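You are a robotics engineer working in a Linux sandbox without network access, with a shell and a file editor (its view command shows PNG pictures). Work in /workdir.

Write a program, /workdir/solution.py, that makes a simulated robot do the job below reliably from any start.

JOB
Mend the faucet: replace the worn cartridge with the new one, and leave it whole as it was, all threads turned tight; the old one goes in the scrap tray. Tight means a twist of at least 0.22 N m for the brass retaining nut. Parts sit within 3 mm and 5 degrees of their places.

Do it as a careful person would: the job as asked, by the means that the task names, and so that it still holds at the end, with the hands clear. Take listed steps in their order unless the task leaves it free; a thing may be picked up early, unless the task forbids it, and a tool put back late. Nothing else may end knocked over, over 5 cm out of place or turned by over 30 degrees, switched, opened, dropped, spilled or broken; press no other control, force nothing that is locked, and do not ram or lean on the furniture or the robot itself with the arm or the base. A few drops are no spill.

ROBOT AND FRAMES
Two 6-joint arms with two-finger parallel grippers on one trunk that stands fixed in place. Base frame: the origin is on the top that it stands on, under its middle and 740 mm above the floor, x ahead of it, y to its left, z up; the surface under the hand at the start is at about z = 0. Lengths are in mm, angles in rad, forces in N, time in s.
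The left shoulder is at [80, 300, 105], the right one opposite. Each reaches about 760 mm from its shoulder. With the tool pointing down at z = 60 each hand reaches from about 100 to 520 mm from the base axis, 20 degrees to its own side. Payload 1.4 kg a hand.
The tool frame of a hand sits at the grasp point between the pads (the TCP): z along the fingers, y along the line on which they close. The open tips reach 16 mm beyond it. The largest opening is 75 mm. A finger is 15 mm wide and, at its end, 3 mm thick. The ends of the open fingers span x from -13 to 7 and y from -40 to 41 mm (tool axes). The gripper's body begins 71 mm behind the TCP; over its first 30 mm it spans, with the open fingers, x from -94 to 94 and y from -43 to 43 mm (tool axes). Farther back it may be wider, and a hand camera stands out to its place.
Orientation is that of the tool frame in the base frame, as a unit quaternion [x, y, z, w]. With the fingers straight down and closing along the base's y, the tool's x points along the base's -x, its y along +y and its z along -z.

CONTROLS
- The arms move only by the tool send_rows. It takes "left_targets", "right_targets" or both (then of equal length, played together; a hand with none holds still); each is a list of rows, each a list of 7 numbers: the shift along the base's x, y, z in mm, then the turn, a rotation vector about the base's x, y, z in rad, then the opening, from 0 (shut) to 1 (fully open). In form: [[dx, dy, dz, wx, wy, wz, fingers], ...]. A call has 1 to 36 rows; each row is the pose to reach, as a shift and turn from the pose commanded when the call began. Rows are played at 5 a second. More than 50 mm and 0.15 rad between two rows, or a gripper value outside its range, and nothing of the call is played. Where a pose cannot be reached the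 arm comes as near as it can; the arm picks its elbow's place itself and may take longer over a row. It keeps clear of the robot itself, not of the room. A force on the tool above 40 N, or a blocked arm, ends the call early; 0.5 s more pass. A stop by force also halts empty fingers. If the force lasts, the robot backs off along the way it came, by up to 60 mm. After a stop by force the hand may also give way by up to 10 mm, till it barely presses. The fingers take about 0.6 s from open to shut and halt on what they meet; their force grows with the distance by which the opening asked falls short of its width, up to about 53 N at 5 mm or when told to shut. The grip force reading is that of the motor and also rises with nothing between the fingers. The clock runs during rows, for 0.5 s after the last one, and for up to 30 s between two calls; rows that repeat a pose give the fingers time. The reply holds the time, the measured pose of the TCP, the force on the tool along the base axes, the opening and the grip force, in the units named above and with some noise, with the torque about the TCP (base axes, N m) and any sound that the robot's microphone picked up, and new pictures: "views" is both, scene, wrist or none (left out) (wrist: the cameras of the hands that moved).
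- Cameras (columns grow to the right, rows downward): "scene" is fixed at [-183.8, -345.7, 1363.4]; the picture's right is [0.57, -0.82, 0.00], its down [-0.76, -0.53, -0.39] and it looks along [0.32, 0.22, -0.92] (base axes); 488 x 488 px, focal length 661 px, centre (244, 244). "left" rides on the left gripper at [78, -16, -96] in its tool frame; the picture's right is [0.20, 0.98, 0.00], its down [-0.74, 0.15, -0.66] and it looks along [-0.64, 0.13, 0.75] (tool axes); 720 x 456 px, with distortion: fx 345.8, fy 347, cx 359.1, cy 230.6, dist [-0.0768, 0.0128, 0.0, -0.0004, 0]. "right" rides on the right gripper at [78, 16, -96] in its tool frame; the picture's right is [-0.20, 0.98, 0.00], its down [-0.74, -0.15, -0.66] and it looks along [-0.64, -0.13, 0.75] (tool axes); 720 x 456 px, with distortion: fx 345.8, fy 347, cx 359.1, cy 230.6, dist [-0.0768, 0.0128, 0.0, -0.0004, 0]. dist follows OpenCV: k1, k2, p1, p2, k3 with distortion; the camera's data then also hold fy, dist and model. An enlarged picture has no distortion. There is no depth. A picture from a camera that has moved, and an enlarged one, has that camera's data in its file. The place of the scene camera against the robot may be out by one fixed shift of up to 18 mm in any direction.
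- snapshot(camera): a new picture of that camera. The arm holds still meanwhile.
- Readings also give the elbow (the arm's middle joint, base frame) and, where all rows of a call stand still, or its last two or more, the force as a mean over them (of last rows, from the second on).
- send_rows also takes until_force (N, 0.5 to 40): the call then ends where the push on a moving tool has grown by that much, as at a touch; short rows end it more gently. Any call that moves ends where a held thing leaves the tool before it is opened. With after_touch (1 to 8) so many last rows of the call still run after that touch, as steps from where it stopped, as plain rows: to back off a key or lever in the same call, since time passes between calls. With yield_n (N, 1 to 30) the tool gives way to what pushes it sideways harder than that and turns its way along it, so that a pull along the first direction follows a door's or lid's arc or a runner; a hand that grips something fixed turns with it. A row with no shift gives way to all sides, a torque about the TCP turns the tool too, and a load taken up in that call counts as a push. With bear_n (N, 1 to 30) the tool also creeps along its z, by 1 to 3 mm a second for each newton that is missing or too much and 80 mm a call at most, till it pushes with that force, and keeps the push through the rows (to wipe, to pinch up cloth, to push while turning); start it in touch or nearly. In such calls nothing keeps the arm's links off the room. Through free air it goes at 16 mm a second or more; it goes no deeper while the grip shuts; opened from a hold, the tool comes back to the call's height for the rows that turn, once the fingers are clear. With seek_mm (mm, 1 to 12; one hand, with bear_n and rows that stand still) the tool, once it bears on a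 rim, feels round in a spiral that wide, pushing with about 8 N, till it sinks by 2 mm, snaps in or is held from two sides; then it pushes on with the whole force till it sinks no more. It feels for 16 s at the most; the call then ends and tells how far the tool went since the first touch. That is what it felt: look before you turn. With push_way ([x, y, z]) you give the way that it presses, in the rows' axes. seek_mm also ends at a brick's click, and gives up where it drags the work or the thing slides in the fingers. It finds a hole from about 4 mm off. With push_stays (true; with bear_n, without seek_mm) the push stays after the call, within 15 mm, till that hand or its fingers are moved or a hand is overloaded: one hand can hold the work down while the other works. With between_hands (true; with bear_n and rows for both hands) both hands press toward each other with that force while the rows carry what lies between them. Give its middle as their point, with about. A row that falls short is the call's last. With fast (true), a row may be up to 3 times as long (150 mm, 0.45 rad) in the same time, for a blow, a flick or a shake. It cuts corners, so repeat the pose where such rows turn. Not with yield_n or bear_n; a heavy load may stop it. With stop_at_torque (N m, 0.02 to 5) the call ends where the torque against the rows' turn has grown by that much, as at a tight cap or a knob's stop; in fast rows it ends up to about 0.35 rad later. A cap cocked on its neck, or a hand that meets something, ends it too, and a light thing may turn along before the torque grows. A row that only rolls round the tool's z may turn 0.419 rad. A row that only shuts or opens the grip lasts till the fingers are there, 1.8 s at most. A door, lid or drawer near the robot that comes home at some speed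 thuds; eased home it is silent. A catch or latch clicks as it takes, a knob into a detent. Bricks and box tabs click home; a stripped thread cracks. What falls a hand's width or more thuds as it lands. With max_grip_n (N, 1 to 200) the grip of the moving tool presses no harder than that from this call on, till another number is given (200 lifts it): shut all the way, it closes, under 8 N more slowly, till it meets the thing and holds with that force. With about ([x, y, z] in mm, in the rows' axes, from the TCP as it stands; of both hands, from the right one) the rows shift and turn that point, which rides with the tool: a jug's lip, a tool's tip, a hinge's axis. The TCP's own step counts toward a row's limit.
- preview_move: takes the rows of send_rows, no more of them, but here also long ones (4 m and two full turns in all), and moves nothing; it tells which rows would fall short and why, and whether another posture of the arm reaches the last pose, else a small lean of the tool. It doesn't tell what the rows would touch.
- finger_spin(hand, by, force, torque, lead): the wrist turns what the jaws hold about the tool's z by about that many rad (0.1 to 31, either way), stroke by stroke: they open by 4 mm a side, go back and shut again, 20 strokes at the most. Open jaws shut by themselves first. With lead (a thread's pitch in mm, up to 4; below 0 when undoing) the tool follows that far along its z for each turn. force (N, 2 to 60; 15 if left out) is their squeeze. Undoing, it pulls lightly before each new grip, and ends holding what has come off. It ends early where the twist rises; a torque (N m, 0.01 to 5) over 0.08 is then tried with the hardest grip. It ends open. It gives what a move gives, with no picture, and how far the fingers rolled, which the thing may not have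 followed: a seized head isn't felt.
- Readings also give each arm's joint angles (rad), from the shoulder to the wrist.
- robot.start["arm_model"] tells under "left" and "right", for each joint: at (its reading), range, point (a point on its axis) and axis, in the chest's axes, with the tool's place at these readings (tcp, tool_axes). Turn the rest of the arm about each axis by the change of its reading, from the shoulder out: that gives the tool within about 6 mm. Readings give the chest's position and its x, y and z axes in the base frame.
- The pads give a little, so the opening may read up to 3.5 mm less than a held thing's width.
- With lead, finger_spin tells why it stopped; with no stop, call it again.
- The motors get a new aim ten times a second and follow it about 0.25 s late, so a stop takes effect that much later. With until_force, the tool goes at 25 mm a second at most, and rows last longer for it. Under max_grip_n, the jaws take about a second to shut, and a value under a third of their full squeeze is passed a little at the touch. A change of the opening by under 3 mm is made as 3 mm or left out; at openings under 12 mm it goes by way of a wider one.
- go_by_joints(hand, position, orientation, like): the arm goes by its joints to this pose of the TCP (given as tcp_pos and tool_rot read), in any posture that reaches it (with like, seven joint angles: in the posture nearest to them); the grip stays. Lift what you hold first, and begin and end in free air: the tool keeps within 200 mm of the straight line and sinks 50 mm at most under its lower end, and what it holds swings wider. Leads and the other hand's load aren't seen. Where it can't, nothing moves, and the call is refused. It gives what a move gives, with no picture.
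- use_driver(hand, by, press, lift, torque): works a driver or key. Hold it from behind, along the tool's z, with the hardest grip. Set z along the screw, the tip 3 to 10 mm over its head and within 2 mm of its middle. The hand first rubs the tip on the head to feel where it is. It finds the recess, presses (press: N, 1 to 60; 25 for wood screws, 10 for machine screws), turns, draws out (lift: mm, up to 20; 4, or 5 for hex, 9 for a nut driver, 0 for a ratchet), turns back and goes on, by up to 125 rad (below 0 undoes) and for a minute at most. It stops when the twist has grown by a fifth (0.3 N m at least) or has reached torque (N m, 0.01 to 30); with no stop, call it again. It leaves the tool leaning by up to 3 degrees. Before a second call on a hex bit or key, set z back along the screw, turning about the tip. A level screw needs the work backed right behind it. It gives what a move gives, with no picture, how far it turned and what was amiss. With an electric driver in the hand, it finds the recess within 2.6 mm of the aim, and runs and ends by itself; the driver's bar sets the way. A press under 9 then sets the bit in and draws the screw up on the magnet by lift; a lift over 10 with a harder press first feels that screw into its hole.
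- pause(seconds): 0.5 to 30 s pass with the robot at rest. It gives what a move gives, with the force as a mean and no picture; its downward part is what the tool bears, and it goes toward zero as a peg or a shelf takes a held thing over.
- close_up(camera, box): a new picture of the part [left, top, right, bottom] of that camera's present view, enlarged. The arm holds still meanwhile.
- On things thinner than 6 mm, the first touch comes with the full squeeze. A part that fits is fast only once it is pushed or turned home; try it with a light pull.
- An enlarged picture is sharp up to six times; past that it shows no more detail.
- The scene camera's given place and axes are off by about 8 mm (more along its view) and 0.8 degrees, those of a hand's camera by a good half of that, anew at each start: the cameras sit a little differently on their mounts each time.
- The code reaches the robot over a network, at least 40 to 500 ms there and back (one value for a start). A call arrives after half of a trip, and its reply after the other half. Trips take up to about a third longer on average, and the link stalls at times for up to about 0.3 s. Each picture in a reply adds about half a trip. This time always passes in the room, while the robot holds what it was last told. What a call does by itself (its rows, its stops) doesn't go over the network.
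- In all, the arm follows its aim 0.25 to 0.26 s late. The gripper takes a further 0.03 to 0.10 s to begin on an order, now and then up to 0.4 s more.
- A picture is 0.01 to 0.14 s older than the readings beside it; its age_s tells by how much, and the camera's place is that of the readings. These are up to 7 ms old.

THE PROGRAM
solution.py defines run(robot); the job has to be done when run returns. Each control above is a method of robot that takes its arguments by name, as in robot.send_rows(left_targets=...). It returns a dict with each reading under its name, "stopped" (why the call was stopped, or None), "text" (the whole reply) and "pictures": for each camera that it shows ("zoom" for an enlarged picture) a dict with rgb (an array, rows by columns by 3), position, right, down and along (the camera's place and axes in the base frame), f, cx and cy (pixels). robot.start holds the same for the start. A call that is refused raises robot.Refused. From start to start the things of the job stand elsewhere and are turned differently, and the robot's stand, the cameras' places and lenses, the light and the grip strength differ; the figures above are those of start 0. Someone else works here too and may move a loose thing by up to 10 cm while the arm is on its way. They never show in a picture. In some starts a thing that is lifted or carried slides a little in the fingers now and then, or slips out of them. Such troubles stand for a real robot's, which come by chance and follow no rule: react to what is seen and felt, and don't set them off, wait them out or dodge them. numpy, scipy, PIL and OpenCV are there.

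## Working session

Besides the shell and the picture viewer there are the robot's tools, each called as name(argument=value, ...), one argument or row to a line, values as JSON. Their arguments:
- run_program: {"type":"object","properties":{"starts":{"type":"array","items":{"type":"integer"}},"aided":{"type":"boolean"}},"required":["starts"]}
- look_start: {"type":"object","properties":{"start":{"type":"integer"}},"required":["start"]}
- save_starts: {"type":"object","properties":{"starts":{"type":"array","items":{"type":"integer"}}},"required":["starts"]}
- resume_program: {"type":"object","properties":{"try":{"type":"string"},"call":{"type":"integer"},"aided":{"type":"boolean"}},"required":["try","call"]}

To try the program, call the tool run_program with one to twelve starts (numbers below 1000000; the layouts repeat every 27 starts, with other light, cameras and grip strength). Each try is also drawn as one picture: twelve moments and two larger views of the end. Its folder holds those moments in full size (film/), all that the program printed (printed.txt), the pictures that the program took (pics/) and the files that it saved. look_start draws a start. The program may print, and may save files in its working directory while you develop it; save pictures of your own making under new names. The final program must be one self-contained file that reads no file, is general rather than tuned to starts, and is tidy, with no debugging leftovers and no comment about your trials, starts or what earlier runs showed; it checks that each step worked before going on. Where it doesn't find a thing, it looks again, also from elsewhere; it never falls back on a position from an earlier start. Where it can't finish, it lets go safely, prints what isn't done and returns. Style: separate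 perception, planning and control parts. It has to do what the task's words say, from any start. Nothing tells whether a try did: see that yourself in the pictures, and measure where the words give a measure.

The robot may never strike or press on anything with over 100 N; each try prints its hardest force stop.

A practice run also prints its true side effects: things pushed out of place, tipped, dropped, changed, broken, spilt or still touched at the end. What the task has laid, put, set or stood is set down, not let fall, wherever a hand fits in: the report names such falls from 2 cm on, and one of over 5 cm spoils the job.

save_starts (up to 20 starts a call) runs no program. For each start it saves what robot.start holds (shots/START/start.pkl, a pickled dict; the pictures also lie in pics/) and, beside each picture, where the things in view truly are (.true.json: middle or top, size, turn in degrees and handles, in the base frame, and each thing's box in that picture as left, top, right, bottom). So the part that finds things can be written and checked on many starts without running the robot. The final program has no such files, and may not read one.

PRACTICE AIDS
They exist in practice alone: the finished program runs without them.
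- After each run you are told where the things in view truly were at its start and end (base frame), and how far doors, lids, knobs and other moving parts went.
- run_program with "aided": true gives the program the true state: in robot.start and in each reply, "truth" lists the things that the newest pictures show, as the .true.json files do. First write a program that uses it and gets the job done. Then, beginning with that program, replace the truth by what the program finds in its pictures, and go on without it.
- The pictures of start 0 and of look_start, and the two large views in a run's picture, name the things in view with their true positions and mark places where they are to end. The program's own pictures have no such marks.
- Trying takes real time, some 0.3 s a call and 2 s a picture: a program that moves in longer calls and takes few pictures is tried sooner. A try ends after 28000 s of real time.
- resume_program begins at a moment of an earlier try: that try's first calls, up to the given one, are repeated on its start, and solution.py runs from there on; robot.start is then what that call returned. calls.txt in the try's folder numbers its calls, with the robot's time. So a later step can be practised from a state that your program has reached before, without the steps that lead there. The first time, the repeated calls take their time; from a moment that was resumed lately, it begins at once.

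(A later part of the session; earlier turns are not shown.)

```bash
cd /workdir; cat src/e_chain.py src/f_plan.py
```

```text
# ============================================================================
# Planning: kinematics, calibration, grips, routes and parking places
# ============================================================================

class Chain:
    """An arm with a turning base, three pitch joints and a wrist that tilts and rolls.

    `offsets` are what the joints' true angles differ from their readings. The methods
    take and give readings, and poses of where the tool truly is.
    """

    def __init__(self, model, chest):
        used = [i for i, axis in enumerate(model["axis"]) if any(axis)]
        self.zero, self.limits, points, axes = (np.array(model[k])[used] for k in ("at", "range", "point", "axis"))
        self.points, self.axes = carry(chest, points), unit(axes) @ chest[:3, :3].T
        self.tool = chest @ frame(model["tcp"], model["tool_axes"])
        self.offsets = np.zeros(6)
        self.limits[0], self.limits[2, 0] = (-1.55, 1.55), 0.5    # the arm stays ahead of the post, its elbow bent
        hanging = np.array([0, *self.zero[1:3], np.pi - self.zero[1:3].sum(), np.pi / 2, 0])
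        self.zero, (self.points, self.axes, self.tool) = hanging, self.unfold(hanging)
        self.base = self.points[0] * (1, 1, 0)
        self.wrist = np.array([*self.points[5, :2], self.points[4, 2]])

    def unfold(self, angles):
        """Points and axes of the joints, and the tool's pose, at these true angles."""
        motion, points, axes = np.eye(4), [], []
        for point, axis, angle in zip(self.points, self.axes, angles - self.zero):
            points.append(carry(motion, point))
            axes.append(motion[:3, :3] @ axis)
            motion = motion @ turn(axis * angle, point)
        return np.array(points), np.array(axes), motion @ self.tool

    def fold(self, pose):
        """The true angles that put the tool at this pose; NaN where it is too far."""
        motion = pose @ inverse(self.tool)
        out = carry(motion, self.wrist) - self.points[0]
        r = turn(-Z * bearing(out)) @ motion
        pitch, tilt, roll = np.arctan2(r[0, 2], r[2, 2]), -np.arcsin(r[1, 2]), np.arctan2(r[1, 0], r[1, 1])
        first, upper, fore, last = (complex(x, -z) for x, _, z in np.diff([*self.points[:4], self.wrist], axis=0))
        span = complex(np.hypot(*out[:2]), -out[2]) - first - last * np.exp(1j * pitch)
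        cosine = (abs(span) ** 2 - abs(upper) ** 2 - abs(fore) ** 2) / (2 * abs(upper * fore))
        if abs(cosine) > 1:
            return np.full(6, np.nan)
        elbow = np.arccos(cosine) - np.angle(fore / upper)
        shoulder = np.angle(span / (upper + fore * np.exp(1j * elbow)))
        turns = [bearing(out), shoulder, elbow, wrap(pitch - shoulder - elbow), tilt, roll]
        return self.zero + turns * np.sign(self.axes.sum(1))

    def pose_at(self, joints):
        return self.unfold(joints + self.offsets)[2]

    def joints_for(self, pose):
        return self.fold(pose) - self.offsets

    def jacobian(self, joints, point):
        points, axes, _ = self.unfold(joints + self.offsets)
        return np.vstack([np.cross(axes, point - points).T, axes.T])

    def margin(self, pose):
        """How far the joints stay from their limits at this pose."""
        joints = self.joints_for(pose)
        return np.nan_to_num(min(*(joints - self.limits[:, 0]), *(self.limits[:, 1] - joints)), nan=-1)

    def outward(self, point):
        return bearing(point - self.base)

    def within_reach(self, pose, pivot=(0, 0, 0)):
        """The pose, leaning outward about a point of the tool by as little as wrist and elbow need."""
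        axis = heading(self.outward(carry(pose @ inverse(self.tool), self.wrist)) - np.pi / 2)
        for lean in np.arange(0, 1.2, 0.005):
            leaning = turn(axis * lean, carry(pose, pivot)) @ pose
            elbow, wrist = self.joints_for(leaning)[2:4]
            if elbow >= self.limits[2, 0] + 0.03 and wrist <= self.limits[3, 1] - 0.03:
                return leaning
        raise Trouble("a pose is out of reach")


def hand_pose(position, facing, lean=0.0):
    """The hand with its camera looking toward `facing` and its tips leaning that way by `lean`."""
    return shift(position) @ turn(Z * facing) @ turn(Y * (np.pi - lean))


def facing_of(tool):
    return bearing(tool[:3, 1]) - np.pi / 2


PAD = np.array([0.0, 0.0, 10.0])     # where the pads take hold, in the tool frame
HAND_BALLS = np.array([(x, side * y, z, radius) for side in (1, -1) for x, y, z, radius in [
    (82, 16, -104, 26), (0, 0, -110, 45), (0, 0, -180, 45), (0, 42, -54, 12), (-58, 42, -56, 12),
    (-45, 18, -88, 18), (-77, 18, -88, 18), (-92, 30, -73, 3), (92, 35, -84, 3)]])
FINGER_POINTS = [(x, y, z) for xs, y, z in [((-7, 7), 3, 15), ((-17, 7), 5, 2), ((-28, -10, 7), 8, -12),
                                            ((-42, -17, 7), 15, -28), ((-56, -25, 7), 22, -45)] for x in xs]
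TRAVEL_HEIGHT = 215
# From where an arm looks the table over: its azimuth in degrees, and to which side its camera faces.
STATIONS = [(60, -1), *((azimuth, 1) for azimuth in range(60, -61, -20)), (-55, -1)]
WORK_DEPTH = 450    # farther ahead than this, the hand comes near what stands behind the work
SLACKS = 0, 9, 17   # mm by which the hand's generous balls are shrunk: as a rule, and where nothing else will do
PLAY = 28           # mm by which the fingers open wider than a part


class Grip:
    """A way to hold a part: the pads' pose in the part's frame, the width between them,
    and by how much that may turn out otherwise."""

    def __init__(self, pads, width, leeway=2.5):
        self.tool, self.width, self.leeway = pads @ shift(-PAD), width, leeway


def upright_grips(part, leans=(0, 4, 8, 12, 16, 20, 25, 30, 35, 40)):
    return [Grip(hand_pose(Z * (part.tips + 5 * np.cos(lean) + 7.5 * np.sin(lean)), facing, lean), part.width)
            for lean in np.multiply(leans, DEG) for facing in part.facings]


def tipping_grips(part):
    """Grips on a lying cartridge's neck that also suit it standing."""
    return [Grip(hand_pose(Z * 127.5, facing, -54 * DEG), part.width) for facing in ALL_ROUND]


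def waist_grips(part):
    """Grips from the side or from beneath, for a part that has fallen over."""
    height, width = part.waist
    return [Grip(hand_pose(Z * height, facing, sign * lean), width)
            for lean in np.arange(60, 151, 15) * DEG for sign in (1, -1) for facing in ALL_ROUND]


def rough_grips(part):
    """Grips from above on a part's waist, however it lies. They serve to shift it to a roomier place."""
    points, grips = np.vstack([solid.edges(1000 * X)[:, :3] for solid in part.solids]), []
    for facing, lean in itertools.product(ALL_ROUND, (0, 0.25, 0.5)):
        pads = inverse(part.pose) @ hand_pose(carry(part.pose, Z * part.waist[0]), facing, lean)
        x, y, _ = np.abs(carry(inverse(pads), points)).T
        if (width := 2 * y[x < 14].max()) < 56:
            grips.append(Grip(pads, width, width - 12))
    return grips


def obstacles_for(world, part=None):
    robot = [([POLE], HOME)] + [([PEDESTAL], shift(chain.base)) for chain in world.chains]
    tray = [] if world.tray is None else [(TRAY, world.tray)]
    return robot + tray + [([NOZZLE], world.faucet.pose)] + world.bodies(without=[part])


def clearance(tool, obstacles, slack=0):
    """The gap between the hand, without its fingertips, and the table or an obstacle."""
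    centres = carry(tool, HAND_BALLS[:, :3])
    gaps = [centres[:, 2]]
    for solids, pose in obstacles:
        local = carry(inverse(pose), centres)
        gaps += [solid.distance(local) for solid in solids]
    return (np.min(gaps, 0) - np.maximum(HAND_BALLS[:, 3] - slack, 0)).min()


def finger_clearance(tool, opening, obstacles):
    """The gap between the open fingers and an obstacle."""
    points = carry(tool, [(x, side * (opening / 2 + y), z) for side in (1, -1) for x, y, z in FINGER_POINTS])
    return min(solid.distance(carry(inverse(pose), points)).min() for solids, pose in obstacles for solid in solids)


def is_roomy(tool, obstacles):
    """Whether the wide open hand is well clear of everything, and can swing round beside the robot's post."""
    return (np.hypot(*place(tool)[:2]) > 190 and clearance(tool, obstacles) > 25
            and finger_clearance(tool, 75, obstacles) > 25)


def overreach(tool):
    """How far the hand stands out beyond the depth of the work."""
    return max(np.max(carry(tool, HAND_BALLS[:, :3])[:, 0] + HAND_BALLS[:, 3]) - WORK_DEPTH, 0)


def strain(chain, tool, obstacles, slack=0):
    """How awkward it is to go straight up from this pose; infinite where it cannot be done."""
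    tools, lean = [tool, raised(tool, 30)], np.arccos(np.clip(-tool[2, 2], -1, 1))
    if lean > 1 or abs(tool[2, 1]) > 0.2 or (margin := min(map(chain.margin, tools))) < 0.06:
        return np.inf
    if (gap := min(clearance(each, obstacles, slack) for each in tools)) < 5:
        return np.inf
    return (0.5 * lean + 0.1 * abs(chain.joints_for(tool)[5]) + 2 * max(0.12 - margin, 0)
            + 0.01 * max(25 - gap, 0) + 0.01 * overreach(tool))


def finger_room(part, grip, obstacles):
    """How wide the fingers open to take a part, and the gap that this leaves them to it and to its neighbours."""
    ways = []
    for play in (PLAY, 18, 11):
        opening = min(grip.width + play, 75)
        ways.append((opening, min(finger_clearance(part.pose @ grip.tool, opening, obstacles), play / 2 - 2)))
        if ways[-1][1] > 5 or isinstance(part.carrier, Faucet):
            break
    return best_of(ways)


def taking_strain(world, chain, part, grip, slack):
    """The strain of taking a part where it is, where the open fingers need room too."""
    tool, obstacles = part.pose @ grip.tool, obstacles_for(world, part)
    cost = strain(chain, tool, obstacles, slack)
    if part.carrier is world.table and np.isfinite(cost):
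        cost += 0.08 * max(6 - finger_room(part, grip, obstacles)[1], 0)
    return cost


def free_places(world, chain, part, rest):
    """Poses of the part on bare table near the arm; the roomy ones, and those handy for its next use, first."""
    x, y = GRID[..., 0], np.abs(GRID[..., 1])
    free = ~world.table.taken & (x < WORK_DEPTH)
    for other in world.parts:
        if other.carrier is world.table and other is not part:
            for solid in other.solids:
                free &= np.linalg.norm((GRID - carry(other.pose, solid.middle))[..., :2], axis=2) > 36
    room = CELL * cv2.distanceTransform(np.pad(free, 1).astype(np.uint8), cv2.DIST_L2, 5)[1:-1, 1:-1]
    _, patches = cv2.connectedComponents((room > 12).astype(np.uint8))
    ahead = (np.abs(GRID - chain.base - 220 * X) < (100, 130, 1)).all(-1)
    out = np.linalg.norm(GRID - chain.base, axis=2)
    usable = np.isin(patches, patches[ahead & (room > 12)]) & (room > 30) & (out > 170) & (out < 390)
    usable &= np.hypot(x, y) > 210
    use = place(world.tray if part is world.worn else world.faucet.pose)
    user = min((each.base for each in world.chains), key=lambda base: np.linalg.norm(base - use))
    score = np.minimum(room, 60) - 0.15 * np.abs(np.linalg.norm(GRID - user, axis=2) - 250)
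    score -= 0.1 * np.maximum(y - 420, 0) + 0.2 * np.maximum(np.abs(x - 260) - 70, 0)
    score[~usable] = -np.inf
    poses = []
    while len(poses) < 100 and np.isfinite(score.max()):
        spot = GRID[np.unravel_index(score.argmax(), score.shape)]
        score[np.linalg.norm(GRID - spot, axis=2) < 40] = -np.inf
        for pose in turns_of(shift(spot), ALL_ROUND):
            cells = (carry(pose @ rest, [solid.middle for solid in part.solids]) - GRID[0, 0])[:, :2] / CELL
            if sample(room, cells[None]).min() > 26:
                poses.append(pose @ rest)
    return poses


class Move:
    """An arm takes a part by a grip, to bring it to a goal or, without one, to the other hand."""

    def __init__(self, cost, chain, grip, goal=None):
        self.cost, self.chain, self.grip, self.goal = cost, chain, grip, goal


def takes_of(world, part, grips, slack):
    """The ways for either arm to take a part by one of the grips, the easiest first.
    A grip like one that has failed comes late, and is left out once it has failed twice."""
    takes = []
    for grip in grips:
        failures = sum(are_alike(part.pose @ grip.tool, tool) for tool in part.tried)
        if failures < 2:
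            takes += [Move(taking_strain(world, chain, part, grip, slack) + failures, chain, grip)
                      for chain in world.chains]
    return sorted((take for take in takes if np.isfinite(take.cost)), key=lambda take: take.cost)


def easiest_move(world, part, takes, goals_of):
    """The easiest move from one of the takes to one of `goals_of(chain)`, or None."""
    obstacles, best, goals = obstacles_for(world, part), Move(np.inf, None, None), {}
    for take in takes:
        if take.cost >= best.cost:
            break
        if take.chain not in goals:
            goals[take.chain] = goals_of(take.chain)
        for rank, goal in enumerate(goals[take.chain]):
            cost = take.cost + strain(take.chain, goal @ take.grip.tool, obstacles) + 0.001 * rank
            if cost < best.cost:
                best = Move(cost, take.chain, take.grip, goal)
    return best if best.chain else None


def plan_move(world, part, goals):
    """The next move with a part: to one of the goals if that can be done, else to a better place or stance."""
    obstacles, upright = obstacles_for(world, part), upright_grips(part)

    def suits(chain, grip, pose):
        return np.isfinite(strain(chain, pose @ grip.tool, obstacles))

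    def standing(chain):
        places = free_places(world, chain, part, part.rest)
        onward = [(each, grip) for each in world.chains for grip in upright
                  if any(suits(each, grip, goal) for goal in goals)]
        return [pose for pose in places if not onward or any(suits(*way, pose) for way in onward)]

    def lying(chain):
        places = free_places(world, chain, part, shift(17 * Z) @ turn(Y * np.pi / 2) @ shift(-110 * Z))
        return [pose for pose in places if any(suits(chain, grip, pose) and chain.margin(pose @ grip.tool) > 0.25
                                               for grip in tipping_grips(part))]

    def as_it_is(chain):
        return free_places(world, chain, part, shift(22 * Z - part.bulk) @ part.pose)

    options = [(upright, lambda chain: goals), (upright, standing)] if tilt_of(part.pose) < 1.2 else []
    if isinstance(part, Cartridge):
        options += [(tipping_grips(part), standing), (waist_grips(part), lying)]
    for slack in SLACKS:
        for grips, goals_of in options:
            if move := easiest_move(world, part, takes_of(world, part, grips, slack), goals_of):
                return move
        takes = takes_of(world, part, waist_grips(part), slack)
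        takes.sort(key=lambda take: take.cost - 0.1 * min(taking_over(part, take.grip.tool)[0], 8))
        for take in takes[:12]:
            if plan_hand_over(world, part, take.grip.tool, take.chain):
                return take
        if slack and (move := easiest_move(world, part, takes_of(world, part, rough_grips(part), slack), as_it_is)):
            return move
    raise Trouble(f"the {part.name} is out of reach")


def taking_over(part, held):
    """The widest gap that a hand can keep from one that holds a part, and the grips from the top that keep it."""
    shut, opened = ([(fingers(part.waist[1] + play), held)] for play in (0, PLAY))

    def gap(grip):
        centres = [carry(tool, HAND_BALLS[:, :3]) for tool in (held, grip.tool)]
        bodies = np.linalg.norm(centres[0][:, None] - centres[1], axis=2) - HAND_BALLS[:, 3] - HAND_BALLS[:, 3:]
        return min(finger_clearance(grip.tool, grip.width + PLAY, shut),
                   finger_clearance(grip.tool, grip.width, shut + opened), bodies.min() / 5)

    grips = upright_grips(part, leans=[0])
    gaps = np.array([gap(grip) for grip in grips])
    return gaps.max(), list(itertools.compress(grips, gaps > min(gaps.max() - 1, 8)))


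def plan_hand_over(world, part, held, giver):
    """Where an arm whose tool is at `held` on a part holds it up, and the other arm's grip; or None."""
    taker = next(chain for chain in world.chains if chain is not giver)
    obstacles, grips, best, way = obstacles_for(world, part), taking_over(part, held)[1], 0.12, None

    def ease(chain, tool):
        margin = min(chain.margin(tool), chain.margin(tool @ shift(-90 * Z)))
        return min(margin, clearance(tool, obstacles) / 100) if margin > best else margin

    spots = itertools.product((240, 310), (-60, 0, 60), (280,))
    for spot, swing, slope, roll in itertools.product(spots, (60, 90, 120), (30, 60, 75, 90, 120), ALL_ROUND):
        pose = turn(Z * np.sign(taker.base[1]) * swing * DEG) @ turn(Y * slope * DEG) @ turn(Z * roll)
        pose = shift(spot) @ pose @ shift(-part.solids[0].middle)
        giving = ease(giver, pose @ held)
        for grip in grips if giving > best else ():
            if (both := min(giving, ease(taker, pose @ grip.tool))) > best:
                best, way = both, (pose, grip)
    return way


def turning_pose(part, facing):
    """The hand straight above a part on the faucet, to turn it."""
    return hand_pose(carry(part.pose, Z * (part.tips + 5.5)), facing) @ shift(-PAD)


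def turning_range(chain, part, obstacles):
    """The widest range of facings through which the hand can turn a part on the faucet."""
    facings = chain.outward(part.middle) + np.arange(-105, 106, 5) * DEG
    tight = [clearance(turning_pose(part, facing), obstacles) < 12 for facing in facings]
    blocked = [-1, *np.flatnonzero(tight), len(facings)]
    widest = np.argmax(np.diff(blocked))
    if blocked[widest + 1] - blocked[widest] < 15:
        raise Trouble(f"there is no room to turn the {part.name}")
    return facings[blocked[widest] + 1], facings[blocked[widest + 1] - 1]


def way_up(pose):
    """Poses from this one straight up into the free air above everything."""
    rise = max(TRAVEL_HEIGHT - pose[2, 3], 0)
    return [raised(pose, lift) for lift in np.linspace(0, rise, int(np.ceil(rise / 35)) + 1)]


def way_across(chain, *ends):
    """Poses to pass between two poses in the free air, so that the hand neither sinks nor meets the robot's post."""
    def way(*poses):
        joints = [chain.joints_for(chain.within_reach(pose)) for pose in poses]
        return [chain.pose_at(each) for each in np.linspace(*joints, 8)]

    outer, corners = np.sign(chain.base[1]), []
    if min(clearance(pose, [([POLE], HOME)]) for pose in way(*ends)) < 10:
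        corners = [turn(Z * max(-outer * chain.outward(place(end)) - 0.8, 0) * outer, chain.base) @ end for end in ends]
    low = [way_up(pose)[-1] for pose in way(*corners or ends)[1:-1] if pose[2, 3] < TRAVEL_HEIGHT - 6]
    return corners[:1] + low + corners[1:]


def viewpoints(world, chain, eye, point, stations):
    """Two poses from which a camera at `eye` on the hand sees a point from different sides.
    They are aimed at the point, or else taken from the stations."""
    obstacles, poses = obstacles_for(world), [station.tool for station in stations if station.shows(point)]
    tangent, hand = heading(chain.outward(point) - np.pi / 2), fingers(75)
    for facing, lean, out, rise in itertools.product(ALL_ROUND, (0, -0.2, -0.4), (0, 0.25, 0.5), (85, 130, 190)):
        pose = turn(tangent * out) @ hand_pose(0, facing, lean)
        back = carry(pose, eye)
        pose = shift(point + back * rise / back[2]) @ pose
        if 130 < pose[2, 3] < 250 and chain.margin(pose) > 0.05 and is_roomy(pose, obstacles):
            poses.append(pose)

    def cost(pose):
        around, back = point + 15 * np.array([X + Z, Y + Z, Z - X, Z - Y]), unit(carry(pose, eye) - point)
        askance = 1 - back @ unit(pose[:3, :3] @ eye)
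        return (hidden_by([*obstacles, (hand, pose)], around, carry(pose, eye)).mean() + 3 * abs(back[2] - 0.8)
                + 4 * askance + 0.01 * overreach(pose))

    if not poses:
        return []
    costs = np.array([cost(pose) for pose in poses])
    first = poses[costs.argmin()]
    apart = [min(np.linalg.norm(turn_between(carry(pose, eye) - point, carry(first, eye) - point)), 1)
             for pose in poses]
    return [first, poses[np.argmin(costs - 2 * np.array(apart))]]


def overview_pose(chain, azimuth, out, sense):
    """The hand high up with its camera looking down on the table beside it."""
    return hand_pose(chain.base + out * heading(azimuth) + 225 * Z, azimuth + sense * np.pi / 2, -25 * DEG)
```

```bash
cd /workdir; cat src/g_arm.py; sed -n 1,290p src/h_job.py
```

```text
# ============================================================================
# Control
# ============================================================================

class Stopped(Trouble):
    """The robot ended a move early."""


class Dropped(Trouble):
    """A held part left the fingers."""


class Arm:
    """One arm with its gripper and its camera.

    Its joints are soft and have friction, so each is aimed a little past where it is wanted.
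    """

    FRICTION = np.array([4.8, 6, 9.5, 10, 7.5, 7.3]) * 1e-3     # rad by which a moving joint trails its aim,
    FRICTION_PER_MM = np.array([0, 0.021, 0, 0, 0, 0]) * 1e-3   # and more for each mm that the arm reaches out
    STIFFNESS = np.array([80, 80, 90, 10, 10, 8]) * 1e3     # N mm per rad

    def __init__(self, robot, side):
        self.robot, self.side, self.sense = robot, side, 1 if side == "left" else -1
        start = robot.start
        self.chain = Chain(start["arm_model"][side], frame(start["chest position"], start["chest axes"]))
        self.read(start)
        self.camera = HandCamera(self.chain, start["pictures"][side], self.pose)
        self.aim, self.aim_known, self.sag = self.joints, False, np.zeros(6)
        self.fingers, self.held_width, self.pivot = 1.0, 0.0, PAD
        self.heard, self.retired, self.stations = "", False, []

    def read(self, reply):
        axes = Rotation.from_quat(reply[f"{self.side}_tool_rot"]).as_matrix().T
        self.joints = self.chain.fold(frame(reply[f"{self.side}_tcp_pos"], axes))
        self.opening, self.twist = reply[f"{self.side}_opening"], reply[f"{self.side}_torque"][2]
        self.reply = reply

    @property
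    def pose(self):
        return self.chain.pose_at(self.joints)

    def friction(self, pose):
        return self.FRICTION + self.FRICTION_PER_MM * np.linalg.norm((place(pose) - self.chain.base)[:2])

    def miss(self, pose):
        """The way from where the pivot is to where it would be at this pose."""
        return carry(pose, self.pivot) - carry(self.pose, self.pivot)

    def rows_to(self, first, last, stride, swing):
        """Aims from one to the other that lie no farther apart than a row may."""
        for count in range(1, 200):
            aims = np.linspace(first, last, count + 1)
            poses = [self.chain.unfold(aim)[2] for aim in aims]
            if all(np.all(gaps_between(a, b) <= (stride, swing)) for a, b in zip(poses, poses[1:])):
                return list(aims[1:])
        raise Trouble("a move is out of reach")

    def play(self, aims, stride=46, **options):
        """Send joint aims as rows."""
        swing = 0.42 if options.get("fast") else 0.14
        aims = np.clip(aims, self.chain.limits[:, 0] + 0.004, self.chain.limits[:, 1] - 0.004)
        aims = [aim for a, b in zip([self.aim, *aims], aims) for aim in self.rows_to(a, b, stride, swing)]
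        for first in range(0, len(aims), 36):
            batch, origin = aims[first:first + 36], self.chain.unfold(self.aim)[2]
            rows = [[*difference(self.chain.unfold(aim)[2], origin).tolist(), self.fingers] for aim in batch]
            self.read(self.robot.send_rows(**{f"{self.side}_targets": rows}, views="none", **options))
            self.heard += "".join(line for line in self.reply["text"].splitlines() if line.startswith("heard"))
            self.aim, self.retired = batch[-1], False
            stopped = self.reply["stopped"] or "out of reach" in self.reply["text"] and "a pose is out of reach"
            if stopped:
                self.aim, self.aim_known = self.joints, False
            if self.held_width and (self.opening < 4 or "left the tool" in str(stopped)):
                self.held_width = 0.0
                raise Dropped("a part slipped from the fingers")
            if stopped:
                raise Stopped(stopped)

    def follow(self, poses, push=0.0, **options):
        """Lead the tool through the poses, while it pushes upward with `push` newtons."""
        aims, last, lead = [], self.joints, None
        for pose in poses:
            joints = self.chain.joints_for(self.chain.within_reach(pose, self.pivot))
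            give = push * self.chain.jacobian(joints, carry(pose, self.pivot))[2] / self.STIFFNESS
            lead = np.clip(give / 1.5e-3, -1, 1) if lead is None else lead
            lead, last = np.clip(lead + (joints - last) / 1.5e-3, -1, 1), joints
            aims.append(joints - self.sag + give + lead * self.friction(pose))
        self.play(aims + aims[-1:], **options)

    def slide(self, pose, step=6.0, push=0.0):
        """Move in a straight line, by `step` mm a row."""
        start = self.pose
        way, angle = gaps_between(pose, start)
        count = int(max(way / step, angle / 0.1)) + 1
        self.follow([blend(start, pose, (k + 1) / count) for k in range(count)], push)

    def settle(self, pose):
        """Come to rest right at a pose close by: a dying tremble takes the friction out."""
        joints = self.chain.joints_for(self.chain.within_reach(pose, self.pivot))
        way = np.where(joints > self.joints, 1, -1) * self.friction(pose)
        self.play([joints - self.sag + size * way for size in np.repeat([1.6, -1.4, 1.2, -1, 0.8, -0.5, 0], 2)[:-1]])
        slope, miss = self.chain.jacobian(joints, carry(pose, self.pivot))[:3], self.miss(pose)
        if np.linalg.norm(miss) < 5:
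            self.sag = np.clip(self.sag - 0.7 * np.linalg.pinv(slope) @ np.clip(miss, -3, 3), -0.008, 0.008)

    def travel(self, pose):
        """Go to a pose by way of the free air above everything."""
        if not self.aim_known:
            self.follow(way_up(self.pose))
            self.renew_aim()
        up, down = way_up(self.pose), way_up(pose)[::-1]
        self.follow(up[1:] + way_across(self.chain, up[-1], down[0]) + down, stride=32 if self.held_width else 46)

    def renew_aim(self):
        """After a stop the robot's aim is only roughly known: give it one outright."""
        aim = np.clip(self.aim, self.chain.limits[:, 0] + 0.05, self.chain.limits[:, 1] - 0.05)
        pose = self.chain.unfold(aim)[2]
        self.read(self.robot.go_by_joints(hand=self.side, position=place(pose).tolist(),
                                          orientation=Rotation.from_matrix(pose[:3, :3]).as_quat().tolist(),
                                          like=self.reply[f"{self.side}_joint angles"]))
        self.aim, self.aim_known = aim, True

    def retire(self):
        """Wait out of the other arm's way."""
        if not self.retired:
            self.travel(hand_pose(self.chain.base + 240 * heading(0.5 * self.sense) + TRAVEL_HEIGHT * Z,
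                                  0.5 * self.sense))
            self.retired = True

    def roll(self, angle):
        """Turn the wrist's aim by a small angle, counterclockwise seen from above. Returns whether it could."""
        aim = self.aim + np.eye(6)[5] * angle * self.chain.axes[5, 2]
        if abs(aim[5]) > self.chain.limits[5, 1]:
            return False
        self.play([aim])
        return True

    def relax(self):
        self.play([self.joints - self.sag])

    def open_to(self, opening):
        """Set the opening that the next move goes to."""
        self.fingers, self.held_width, self.pivot = min(opening / 75, 1.0), 0.0, PAD

    def release(self, opening):
        self.relax()
        self.open_to(opening)
        self.play([self.aim])

    def back_off(self):
        """Open the fingers and draw them back along their length."""
        self.release(self.opening + PLAY)
        self.slide(self.pose @ shift(-90 * Z), step=12)

    def shut(self, width, leeway=2.5):
        """Shut the fingers. Returns whether they hold something of this width."""
        self.fingers = 0.0
        self.play([self.aim])
        self.held_width = self.opening if abs(self.opening - width) < leeway else 0.0
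        return self.held_width > 0

    def look(self, point=None, radius=55):
        """Take a wide picture, and a close one round the point."""
        picture = self.robot.snapshot(camera=self.side)["pictures"][self.side]
        sight = Sight(self.camera, picture, self.opening, loaded=self.held_width > 0)
        self.joints, view = sight.joints, sight.views[0]
        if point is not None and sight.shows(point):
            half = radius * view.pixels_per_mm(point)
            box = np.clip([view.project(point) - half, view.project(point) + half], 0, view.size)
            reply = self.robot.close_up(camera=self.side, box=box.ravel().tolist())
            sight.pictures.append(View(reply["pictures"]["zoom"]))
        return sight

    def scan(self):
        """Sights of all the table round the arm. The first ones are kept, and calibrate the camera."""
        if not self.stations:
            self.slide(hand_pose(self.chain.base + (270, 0, 170), 0), step=40)
        sights = []
        for azimuth, sense in self.sense * np.array(STATIONS):
            self.travel(overview_pose(self.chain, azimuth * DEG, 240, sense))
            sights.append(self.look())
        if not self.stations:
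            self.camera.calibrate(sights)
            self.stations = sights
        return sights

    def overview(self, point):
        """A sight of the table that shows the point clear of the fingers."""
        out = np.clip(np.linalg.norm((point - self.chain.base)[:2]) + 70, 220, 400)
        self.travel(overview_pose(self.chain, self.chain.outward(point) + self.sense * 40 / out, out, self.sense))
        return self.look()


# ----------------------------------------------------------------------------
# Handling parts
# ----------------------------------------------------------------------------

class Jammed(Trouble):
    """A part does not go all the way onto the faucet."""


class Handler:
    """Takes, carries, fits and turns parts with one arm, checking each move by sight and feel."""

    HOVER = 50      # mm short of a grip from where the hand looks first

    def __init__(self, arm, world):
        self.arm, self.world = arm, world
        self.source = None      # where the held part was picked up

    def look_at(self, part):
        return self.world.see(part, self.arm.look(part.middle))

    def expect(self, part):
        """Look at a part that is in no hand. If it is not where it was thought to be, it counts as lost."""
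        if part.carrier is self.world.faucet and part.lift:
            part.seat(self.world.faucet, *self.gauge(part))
        elif not self.look_at(part):
            self.world.lose(part)
            raise Trouble(f"the {part.name} is not where it was")

    def meet_faucet(self):
        """Look at the faucet from several sides, to learn where the hand truly is."""
        seen = 0
        for roll in (0, 1.3, -1.3):
            top = place(raised(self.world.faucet.steady, 222))
            facing = self.arm.chain.outward(top) + roll
            pose = self.arm.chain.within_reach(hand_pose(top - 15 * heading(facing), facing))
            if self.arm.chain.margin(pose) > 0 and clearance(pose, obstacles_for(self.world)) > 25:
                self.arm.travel(pose)
                seen += self.world.see_faucet(self.arm.look(), rough=True)
        if not seen:
            self.world.faucet.lost = True
            raise Trouble("the faucet is not to be seen from close by")

    def suspects(self, part):
        """Points where a lost part may be. The arm goes on from station to station as they are asked for."""
        arm, world = self.arm, self.world
        top = part.bulk_at(raised(world.faucet.pose, 12))
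        if world.is_on_faucet(part.bulk):
            yield top
        for station in sorted(arm.stations, key=lambda each: np.linalg.norm(each.middle - part.bulk)):
            arm.travel(station.tool)
            yield from world.suspects(part, arm.look(), station)[:4]
        yield top

    def inspect(self, part, point):
        """Look at a point from two sides for a lost part: (pose, share of outline found)."""
        arm, world, sights = self.arm, self.world, []
        for pose in viewpoints(world, arm.chain, place(arm.camera.mount), point, arm.stations):
            arm.travel(pose)
            sights.append(arm.look(point, 75))
            if world.is_on_faucet(point):
                world.see_faucet(sights[-1])
        return world.identify(part, sights, point) if sights else (None, 0.0)

    def search(self, part):
        """Look for a lost part all round the arm: (pose, share of outline found)."""
        fits, inspected = [(None, 0.0)], []
        self.arm.open_to(75)
        for point in self.suspects(part):
            if all(np.linalg.norm(point - each) > 22 for each in inspected):
                inspected.append(point)
                fits.append(self.inspect(part, point))
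                if fits[-1][1] >= World.CLEAR:
                    break
        return best_of(fits)

    def look_for_tray(self):
        """Find the tray anew. Returns how far it is from where it was."""
        before = self.world.tray
        tray = None if before is None else find_tray([self.arm.overview(place(before))])
        tray = find_tray(self.arm.scan()) if tray is None else tray
        if tray is None:
            raise Trouble("the scrap tray is not to be seen")
        self.world.tray = tray
        return place(tray) - place(tray if before is None else before)

    def reach_for(self, part, tool, back=Z):
        """Bring the open fingers round a part, against the direction `back`.
        `tool()` gives their pose from the part as it is seen."""
        arm = self.arm
        arm.follow([shift(back * gap) @ tool() for gap in np.linspace(self.HOVER, 0, 7)[[0, 0, 1, 2, 3, 4, 5, 6]]])
        self.look_at(part)
        for tolerance in (1.3, 1.8, 2.5, 4):
            if np.linalg.norm(arm.miss(tool())) < tolerance:
                return
            arm.settle(tool())
        raise Trouble(f"the fingers do not get to the {part.name}")

    def grasp(self, part, grip, back=Z):
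        self.reach_for(part, lambda: part.pose @ grip.tool, back)
        if not self.arm.shut(grip.width, grip.leeway):
            raise Trouble(f"the fingers missed the {part.name}")

    def hold(self, part):
        """Note that the part now goes with the hand."""
        part.put(self.arm, part.pose)
        self.arm.pivot = place(part.local @ inverse(part.rest))

    def pick(self, part, grip):
        """Pick a part up. Returns False, having done nothing, if a look shows that this needs a new plan."""
        before = part.middle
        part.tried.append(part.pose @ grip.tool)
        self.arm.open_to(finger_room(part, grip, obstacles_for(self.world, part))[0])
        self.arm.travel(raised(part.pose @ grip.tool, self.HOVER))
        self.expect(part)
        cost = taking_strain(self.world, self.arm.chain, part, grip, SLACKS[-1] + 2)
        if np.linalg.norm(part.middle - before) > 25 or np.isinf(cost):
            return False
        try:
            self.grasp(part, grip)
        except Trouble:
            part.put(None, part.pose)
            raise
        part.tried.clear()
        self.lift_off(part)
        return True

    def lift_off(self, part):
        """Draw a gripped part straight up, harder while it sticks."""
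        arm, start, before = self.arm, self.arm.pose, (part.carrier, part.local)
        lift = part.gates[0] - part.lift if part.carrier is self.world.faucet else 40
        self.source = part.pose
        self.hold(part)
        for pull in (0, 8, 16, 24, 32):
            with suppress(Stopped):
                arm.slide(raised(start, lift + 4), push=pull)
            if arm.pose[2, 3] - start[2, 3] > lift - 5:
                return
        part.carrier, part.local = before
        raise Trouble(f"the {part.name} does not come off")

    def take_over(self, part, giver):
        """Take a part that has fallen over from the other hand, by its top."""
        arm, leaver, self.source = self.arm, self.arm, None
        if not (way := plan_hand_over(self.world, part, inverse(part.local), giver.arm.chain)):
            raise Trouble(f"the {part.name} cannot be handed over")
        pose, grip = way
        giver.arm.travel(pose @ inverse(part.local) @ shift(-90 * Z))
        giver.look_at(part)
        giver.arm.slide(pose @ inverse(part.local), step=15)
        arm.open_to(grip.width + PLAY)
        try:
            arm.travel(part.pose @ grip.tool @ shift(-90 * Z))
            arm.slide(part.pose @ grip.tool @ shift(-self.HOVER * Z), step=12)
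            if not self.look_at(part):
                raise Trouble(f"the {part.name} is not to be seen in the other hand")
            self.grasp(part, grip, back=part.pose[:3, 2])
            self.hold(part)
            leaver = giver.arm
        finally:
            leaver.back_off()
            leaver.retire()

    def set_down(self, part, goal):
        """Lower the held part till it is felt to stand, and let go of it."""
        arm = self.arm
        arm.travel(raised(goal @ inverse(part.local), 35))
        self.look_at(part)
        tool = goal @ inverse(part.local)
        for lift in range(5, -30, -6):
            arm.slide(raised(tool, lift), step=6 if lift > 0 else 3)
            if arm.pose[2, 3] - tool[2, 3] - lift > 3:
                break
        else:
            raise Trouble(f"the {part.name} finds nothing to stand on")
        part.put(self.world.table, shift(-arm.miss(tool)) @ goal)
        arm.release(arm.opening + PLAY)
        arm.slide(raised(arm.pose, self.HOVER), step=12)
        self.expect(part)

    def park(self, part):
        """Set the held part down on bare table, or else back where it came from."""
        obstacles = obstacles_for(self.world, part)
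        goals = free_places(self.world, self.arm.chain, part, part.rest)
        costs = [strain(self.arm.chain, goal @ inverse(part.local), obstacles) + 0.001 * rank
                 for rank, goal in enumerate(goals)]
        if np.isfinite(min(costs, default=np.inf)):
            self.set_down(part, goals[np.argmin(costs)])
        elif self.source is not None:
            self.set_down(part, self.source)
        else:
            raise Trouble(f"there is no room for the {part.name}")

    def line_up(self, part, yaw, lift, tolerance, nudge):
        """Bring the held part over its seat. Returns the tool's pose with the part right in the seat."""
        arm, world = self.arm, self.world
        for tries_left in range(4, -1, -1):
            top = carry(world.faucet.pose, Z * 120)
            sight = arm.look((top + part.middle) / 2, 40 + np.linalg.norm(top - part.middle) / 2)
            if not (world.see_faucet(sight) and world.see(part, sight)):
                raise Trouble(f"the {part.name} is not to be seen over the faucet")
            seated = shift(nudge) @ world.faucet.pose @ turn(Z * yaw) @ inverse(part.local)
            wanted = arm.chain.within_reach(raised(seated, lift), arm.pivot)
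            miss = np.linalg.norm(arm.miss(wanted)[:2])
            askew = gaps_between(arm.pose, wanted)[1]
            if (miss < tolerance and askew < 0.03) or not tries_left:
                return seated
            if miss > 6 or askew > 0.08:
                arm.slide(wanted)
            arm.settle(wanted)

    def fit(self, part, yaw):
        """Lower the held part onto the faucet as far as it goes by itself. Returns its lift and yaw there."""
        arm, faucet = self.arm, self.world.faucet
        arm.travel(raised(faucet.pose @ turn(Z * yaw) @ inverse(part.local), part.gates[0] + 8))
        arm.heard, stage, lifts = "", 0, [*part.gates, part.landing - 1.5]
        nudges = [size * heading(facing_of(arm.pose) + angle * DEG)
                  for size, angle in ((0, 0), (0, 0), (1.3, 0), (1.3, 180), (1.3, 90), (1.3, 270))]
        while nudges:
            last = stage == len(part.gates) - 1
            seated = self.line_up(part, yaw, lifts[stage], 0.7 if last else 1.5, nudges[0])
            arm.slide(raised(seated, lifts[stage + 1]), step=4)
            local = inverse(faucet.pose) @ part.pose
            if local[2, 3] > lifts[stage + 1] + 5:
                nudges.pop(0)
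                arm.slide(raised(seated, lifts[stage]))
            elif last:
                return local[2, 3], yaw_of(local)
            else:
                stage += 1
        raise Jammed(f"the {part.name} does not go onto the faucet")

    def leave_on_faucet(self, part, lift=0.0, yaw=0.0):
        part.seat(self.world.faucet, lift, yaw)
        self.arm.release(part.width + PLAY)

    def press_home(self, part):
        arm = self.arm
        for push in (12, 20, 28, 36, 46):
            if "snap" in arm.heard:
                break
            with suppress(Stopped):
                arm.follow([arm.pose] * 2, -push, stride=10)
        if "snap" not in arm.heard:
            raise Trouble(f"the {part.name} does not snap home")

    def gauge(self, part):
        """Measure how a part sits on the faucet."""
        sight = self.arm.look(part.middle, 45)
        if not self.world.see_faucet(sight):
            self.world.faucet.lost = True
            raise Trouble("the faucet is not where it was")
        return self.world.gauge(part, sight)

    def check_seat(self, part, facings):
        """Measure from several sides that a part is right down: from one side alone, a lean can hide a lift."""
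        lifts = []
        for facing in facings:
            self.arm.travel(raised(turning_pose(part, facing), self.HOVER / 2))
            lifts.append(self.gauge(part)[0])
        if np.mean(lifts) > 2:
            part.seat(self.world.faucet, part.landing)
            raise Trouble(f"the {part.name} is not down in its seat")
        part.seat(self.world.faucet)

    def stand_by(self, part):
        """Put the open fingers round a part on the faucet. Returns the facings that they can turn between."""
        arm, faucet = self.arm, self.world.faucet
        ends = turning_range(arm.chain, part, obstacles_for(self.world, part))
        arm.open_to(part.width + 18)
        arm.travel(raised(turning_pose(part, np.mean(ends)), self.HOVER))
        part.seat(faucet, *self.gauge(part))
        self.reach_for(part, lambda: turning_pose(part, np.mean(ends)))
        return ends

    def swing(self, part, facing, step=0.35, **options):
        """Turn the hand about the part's axis till it faces this way."""
        outward = self.arm.chain.outward(part.middle)
        start = outward + wrap(facing_of(self.arm.pose) - outward)
        facings = np.linspace(start, facing, int(abs(facing - start) / step) + 2)[1:]
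        self.arm.follow([turning_pose(part, each) for each in facings], fast=step > 0.14, **options)

    def stroke(self, part, first, last, pitch=0.0, **options):
        """Grip a part on the faucet as near facing `first` as it allows, and turn it to facing `last`.
        Returns whether a rise of the twist ended that early. The fingers stay shut."""
        arm, faucet, sense = self.arm, self.world.faucet, np.sign(last - first)
        first += sense * np.min(sense * (yaw_of(part.pose) + part.facings - first) % (2 * np.pi))
        self.swing(part, first)
        if not arm.shut(part.width):
```

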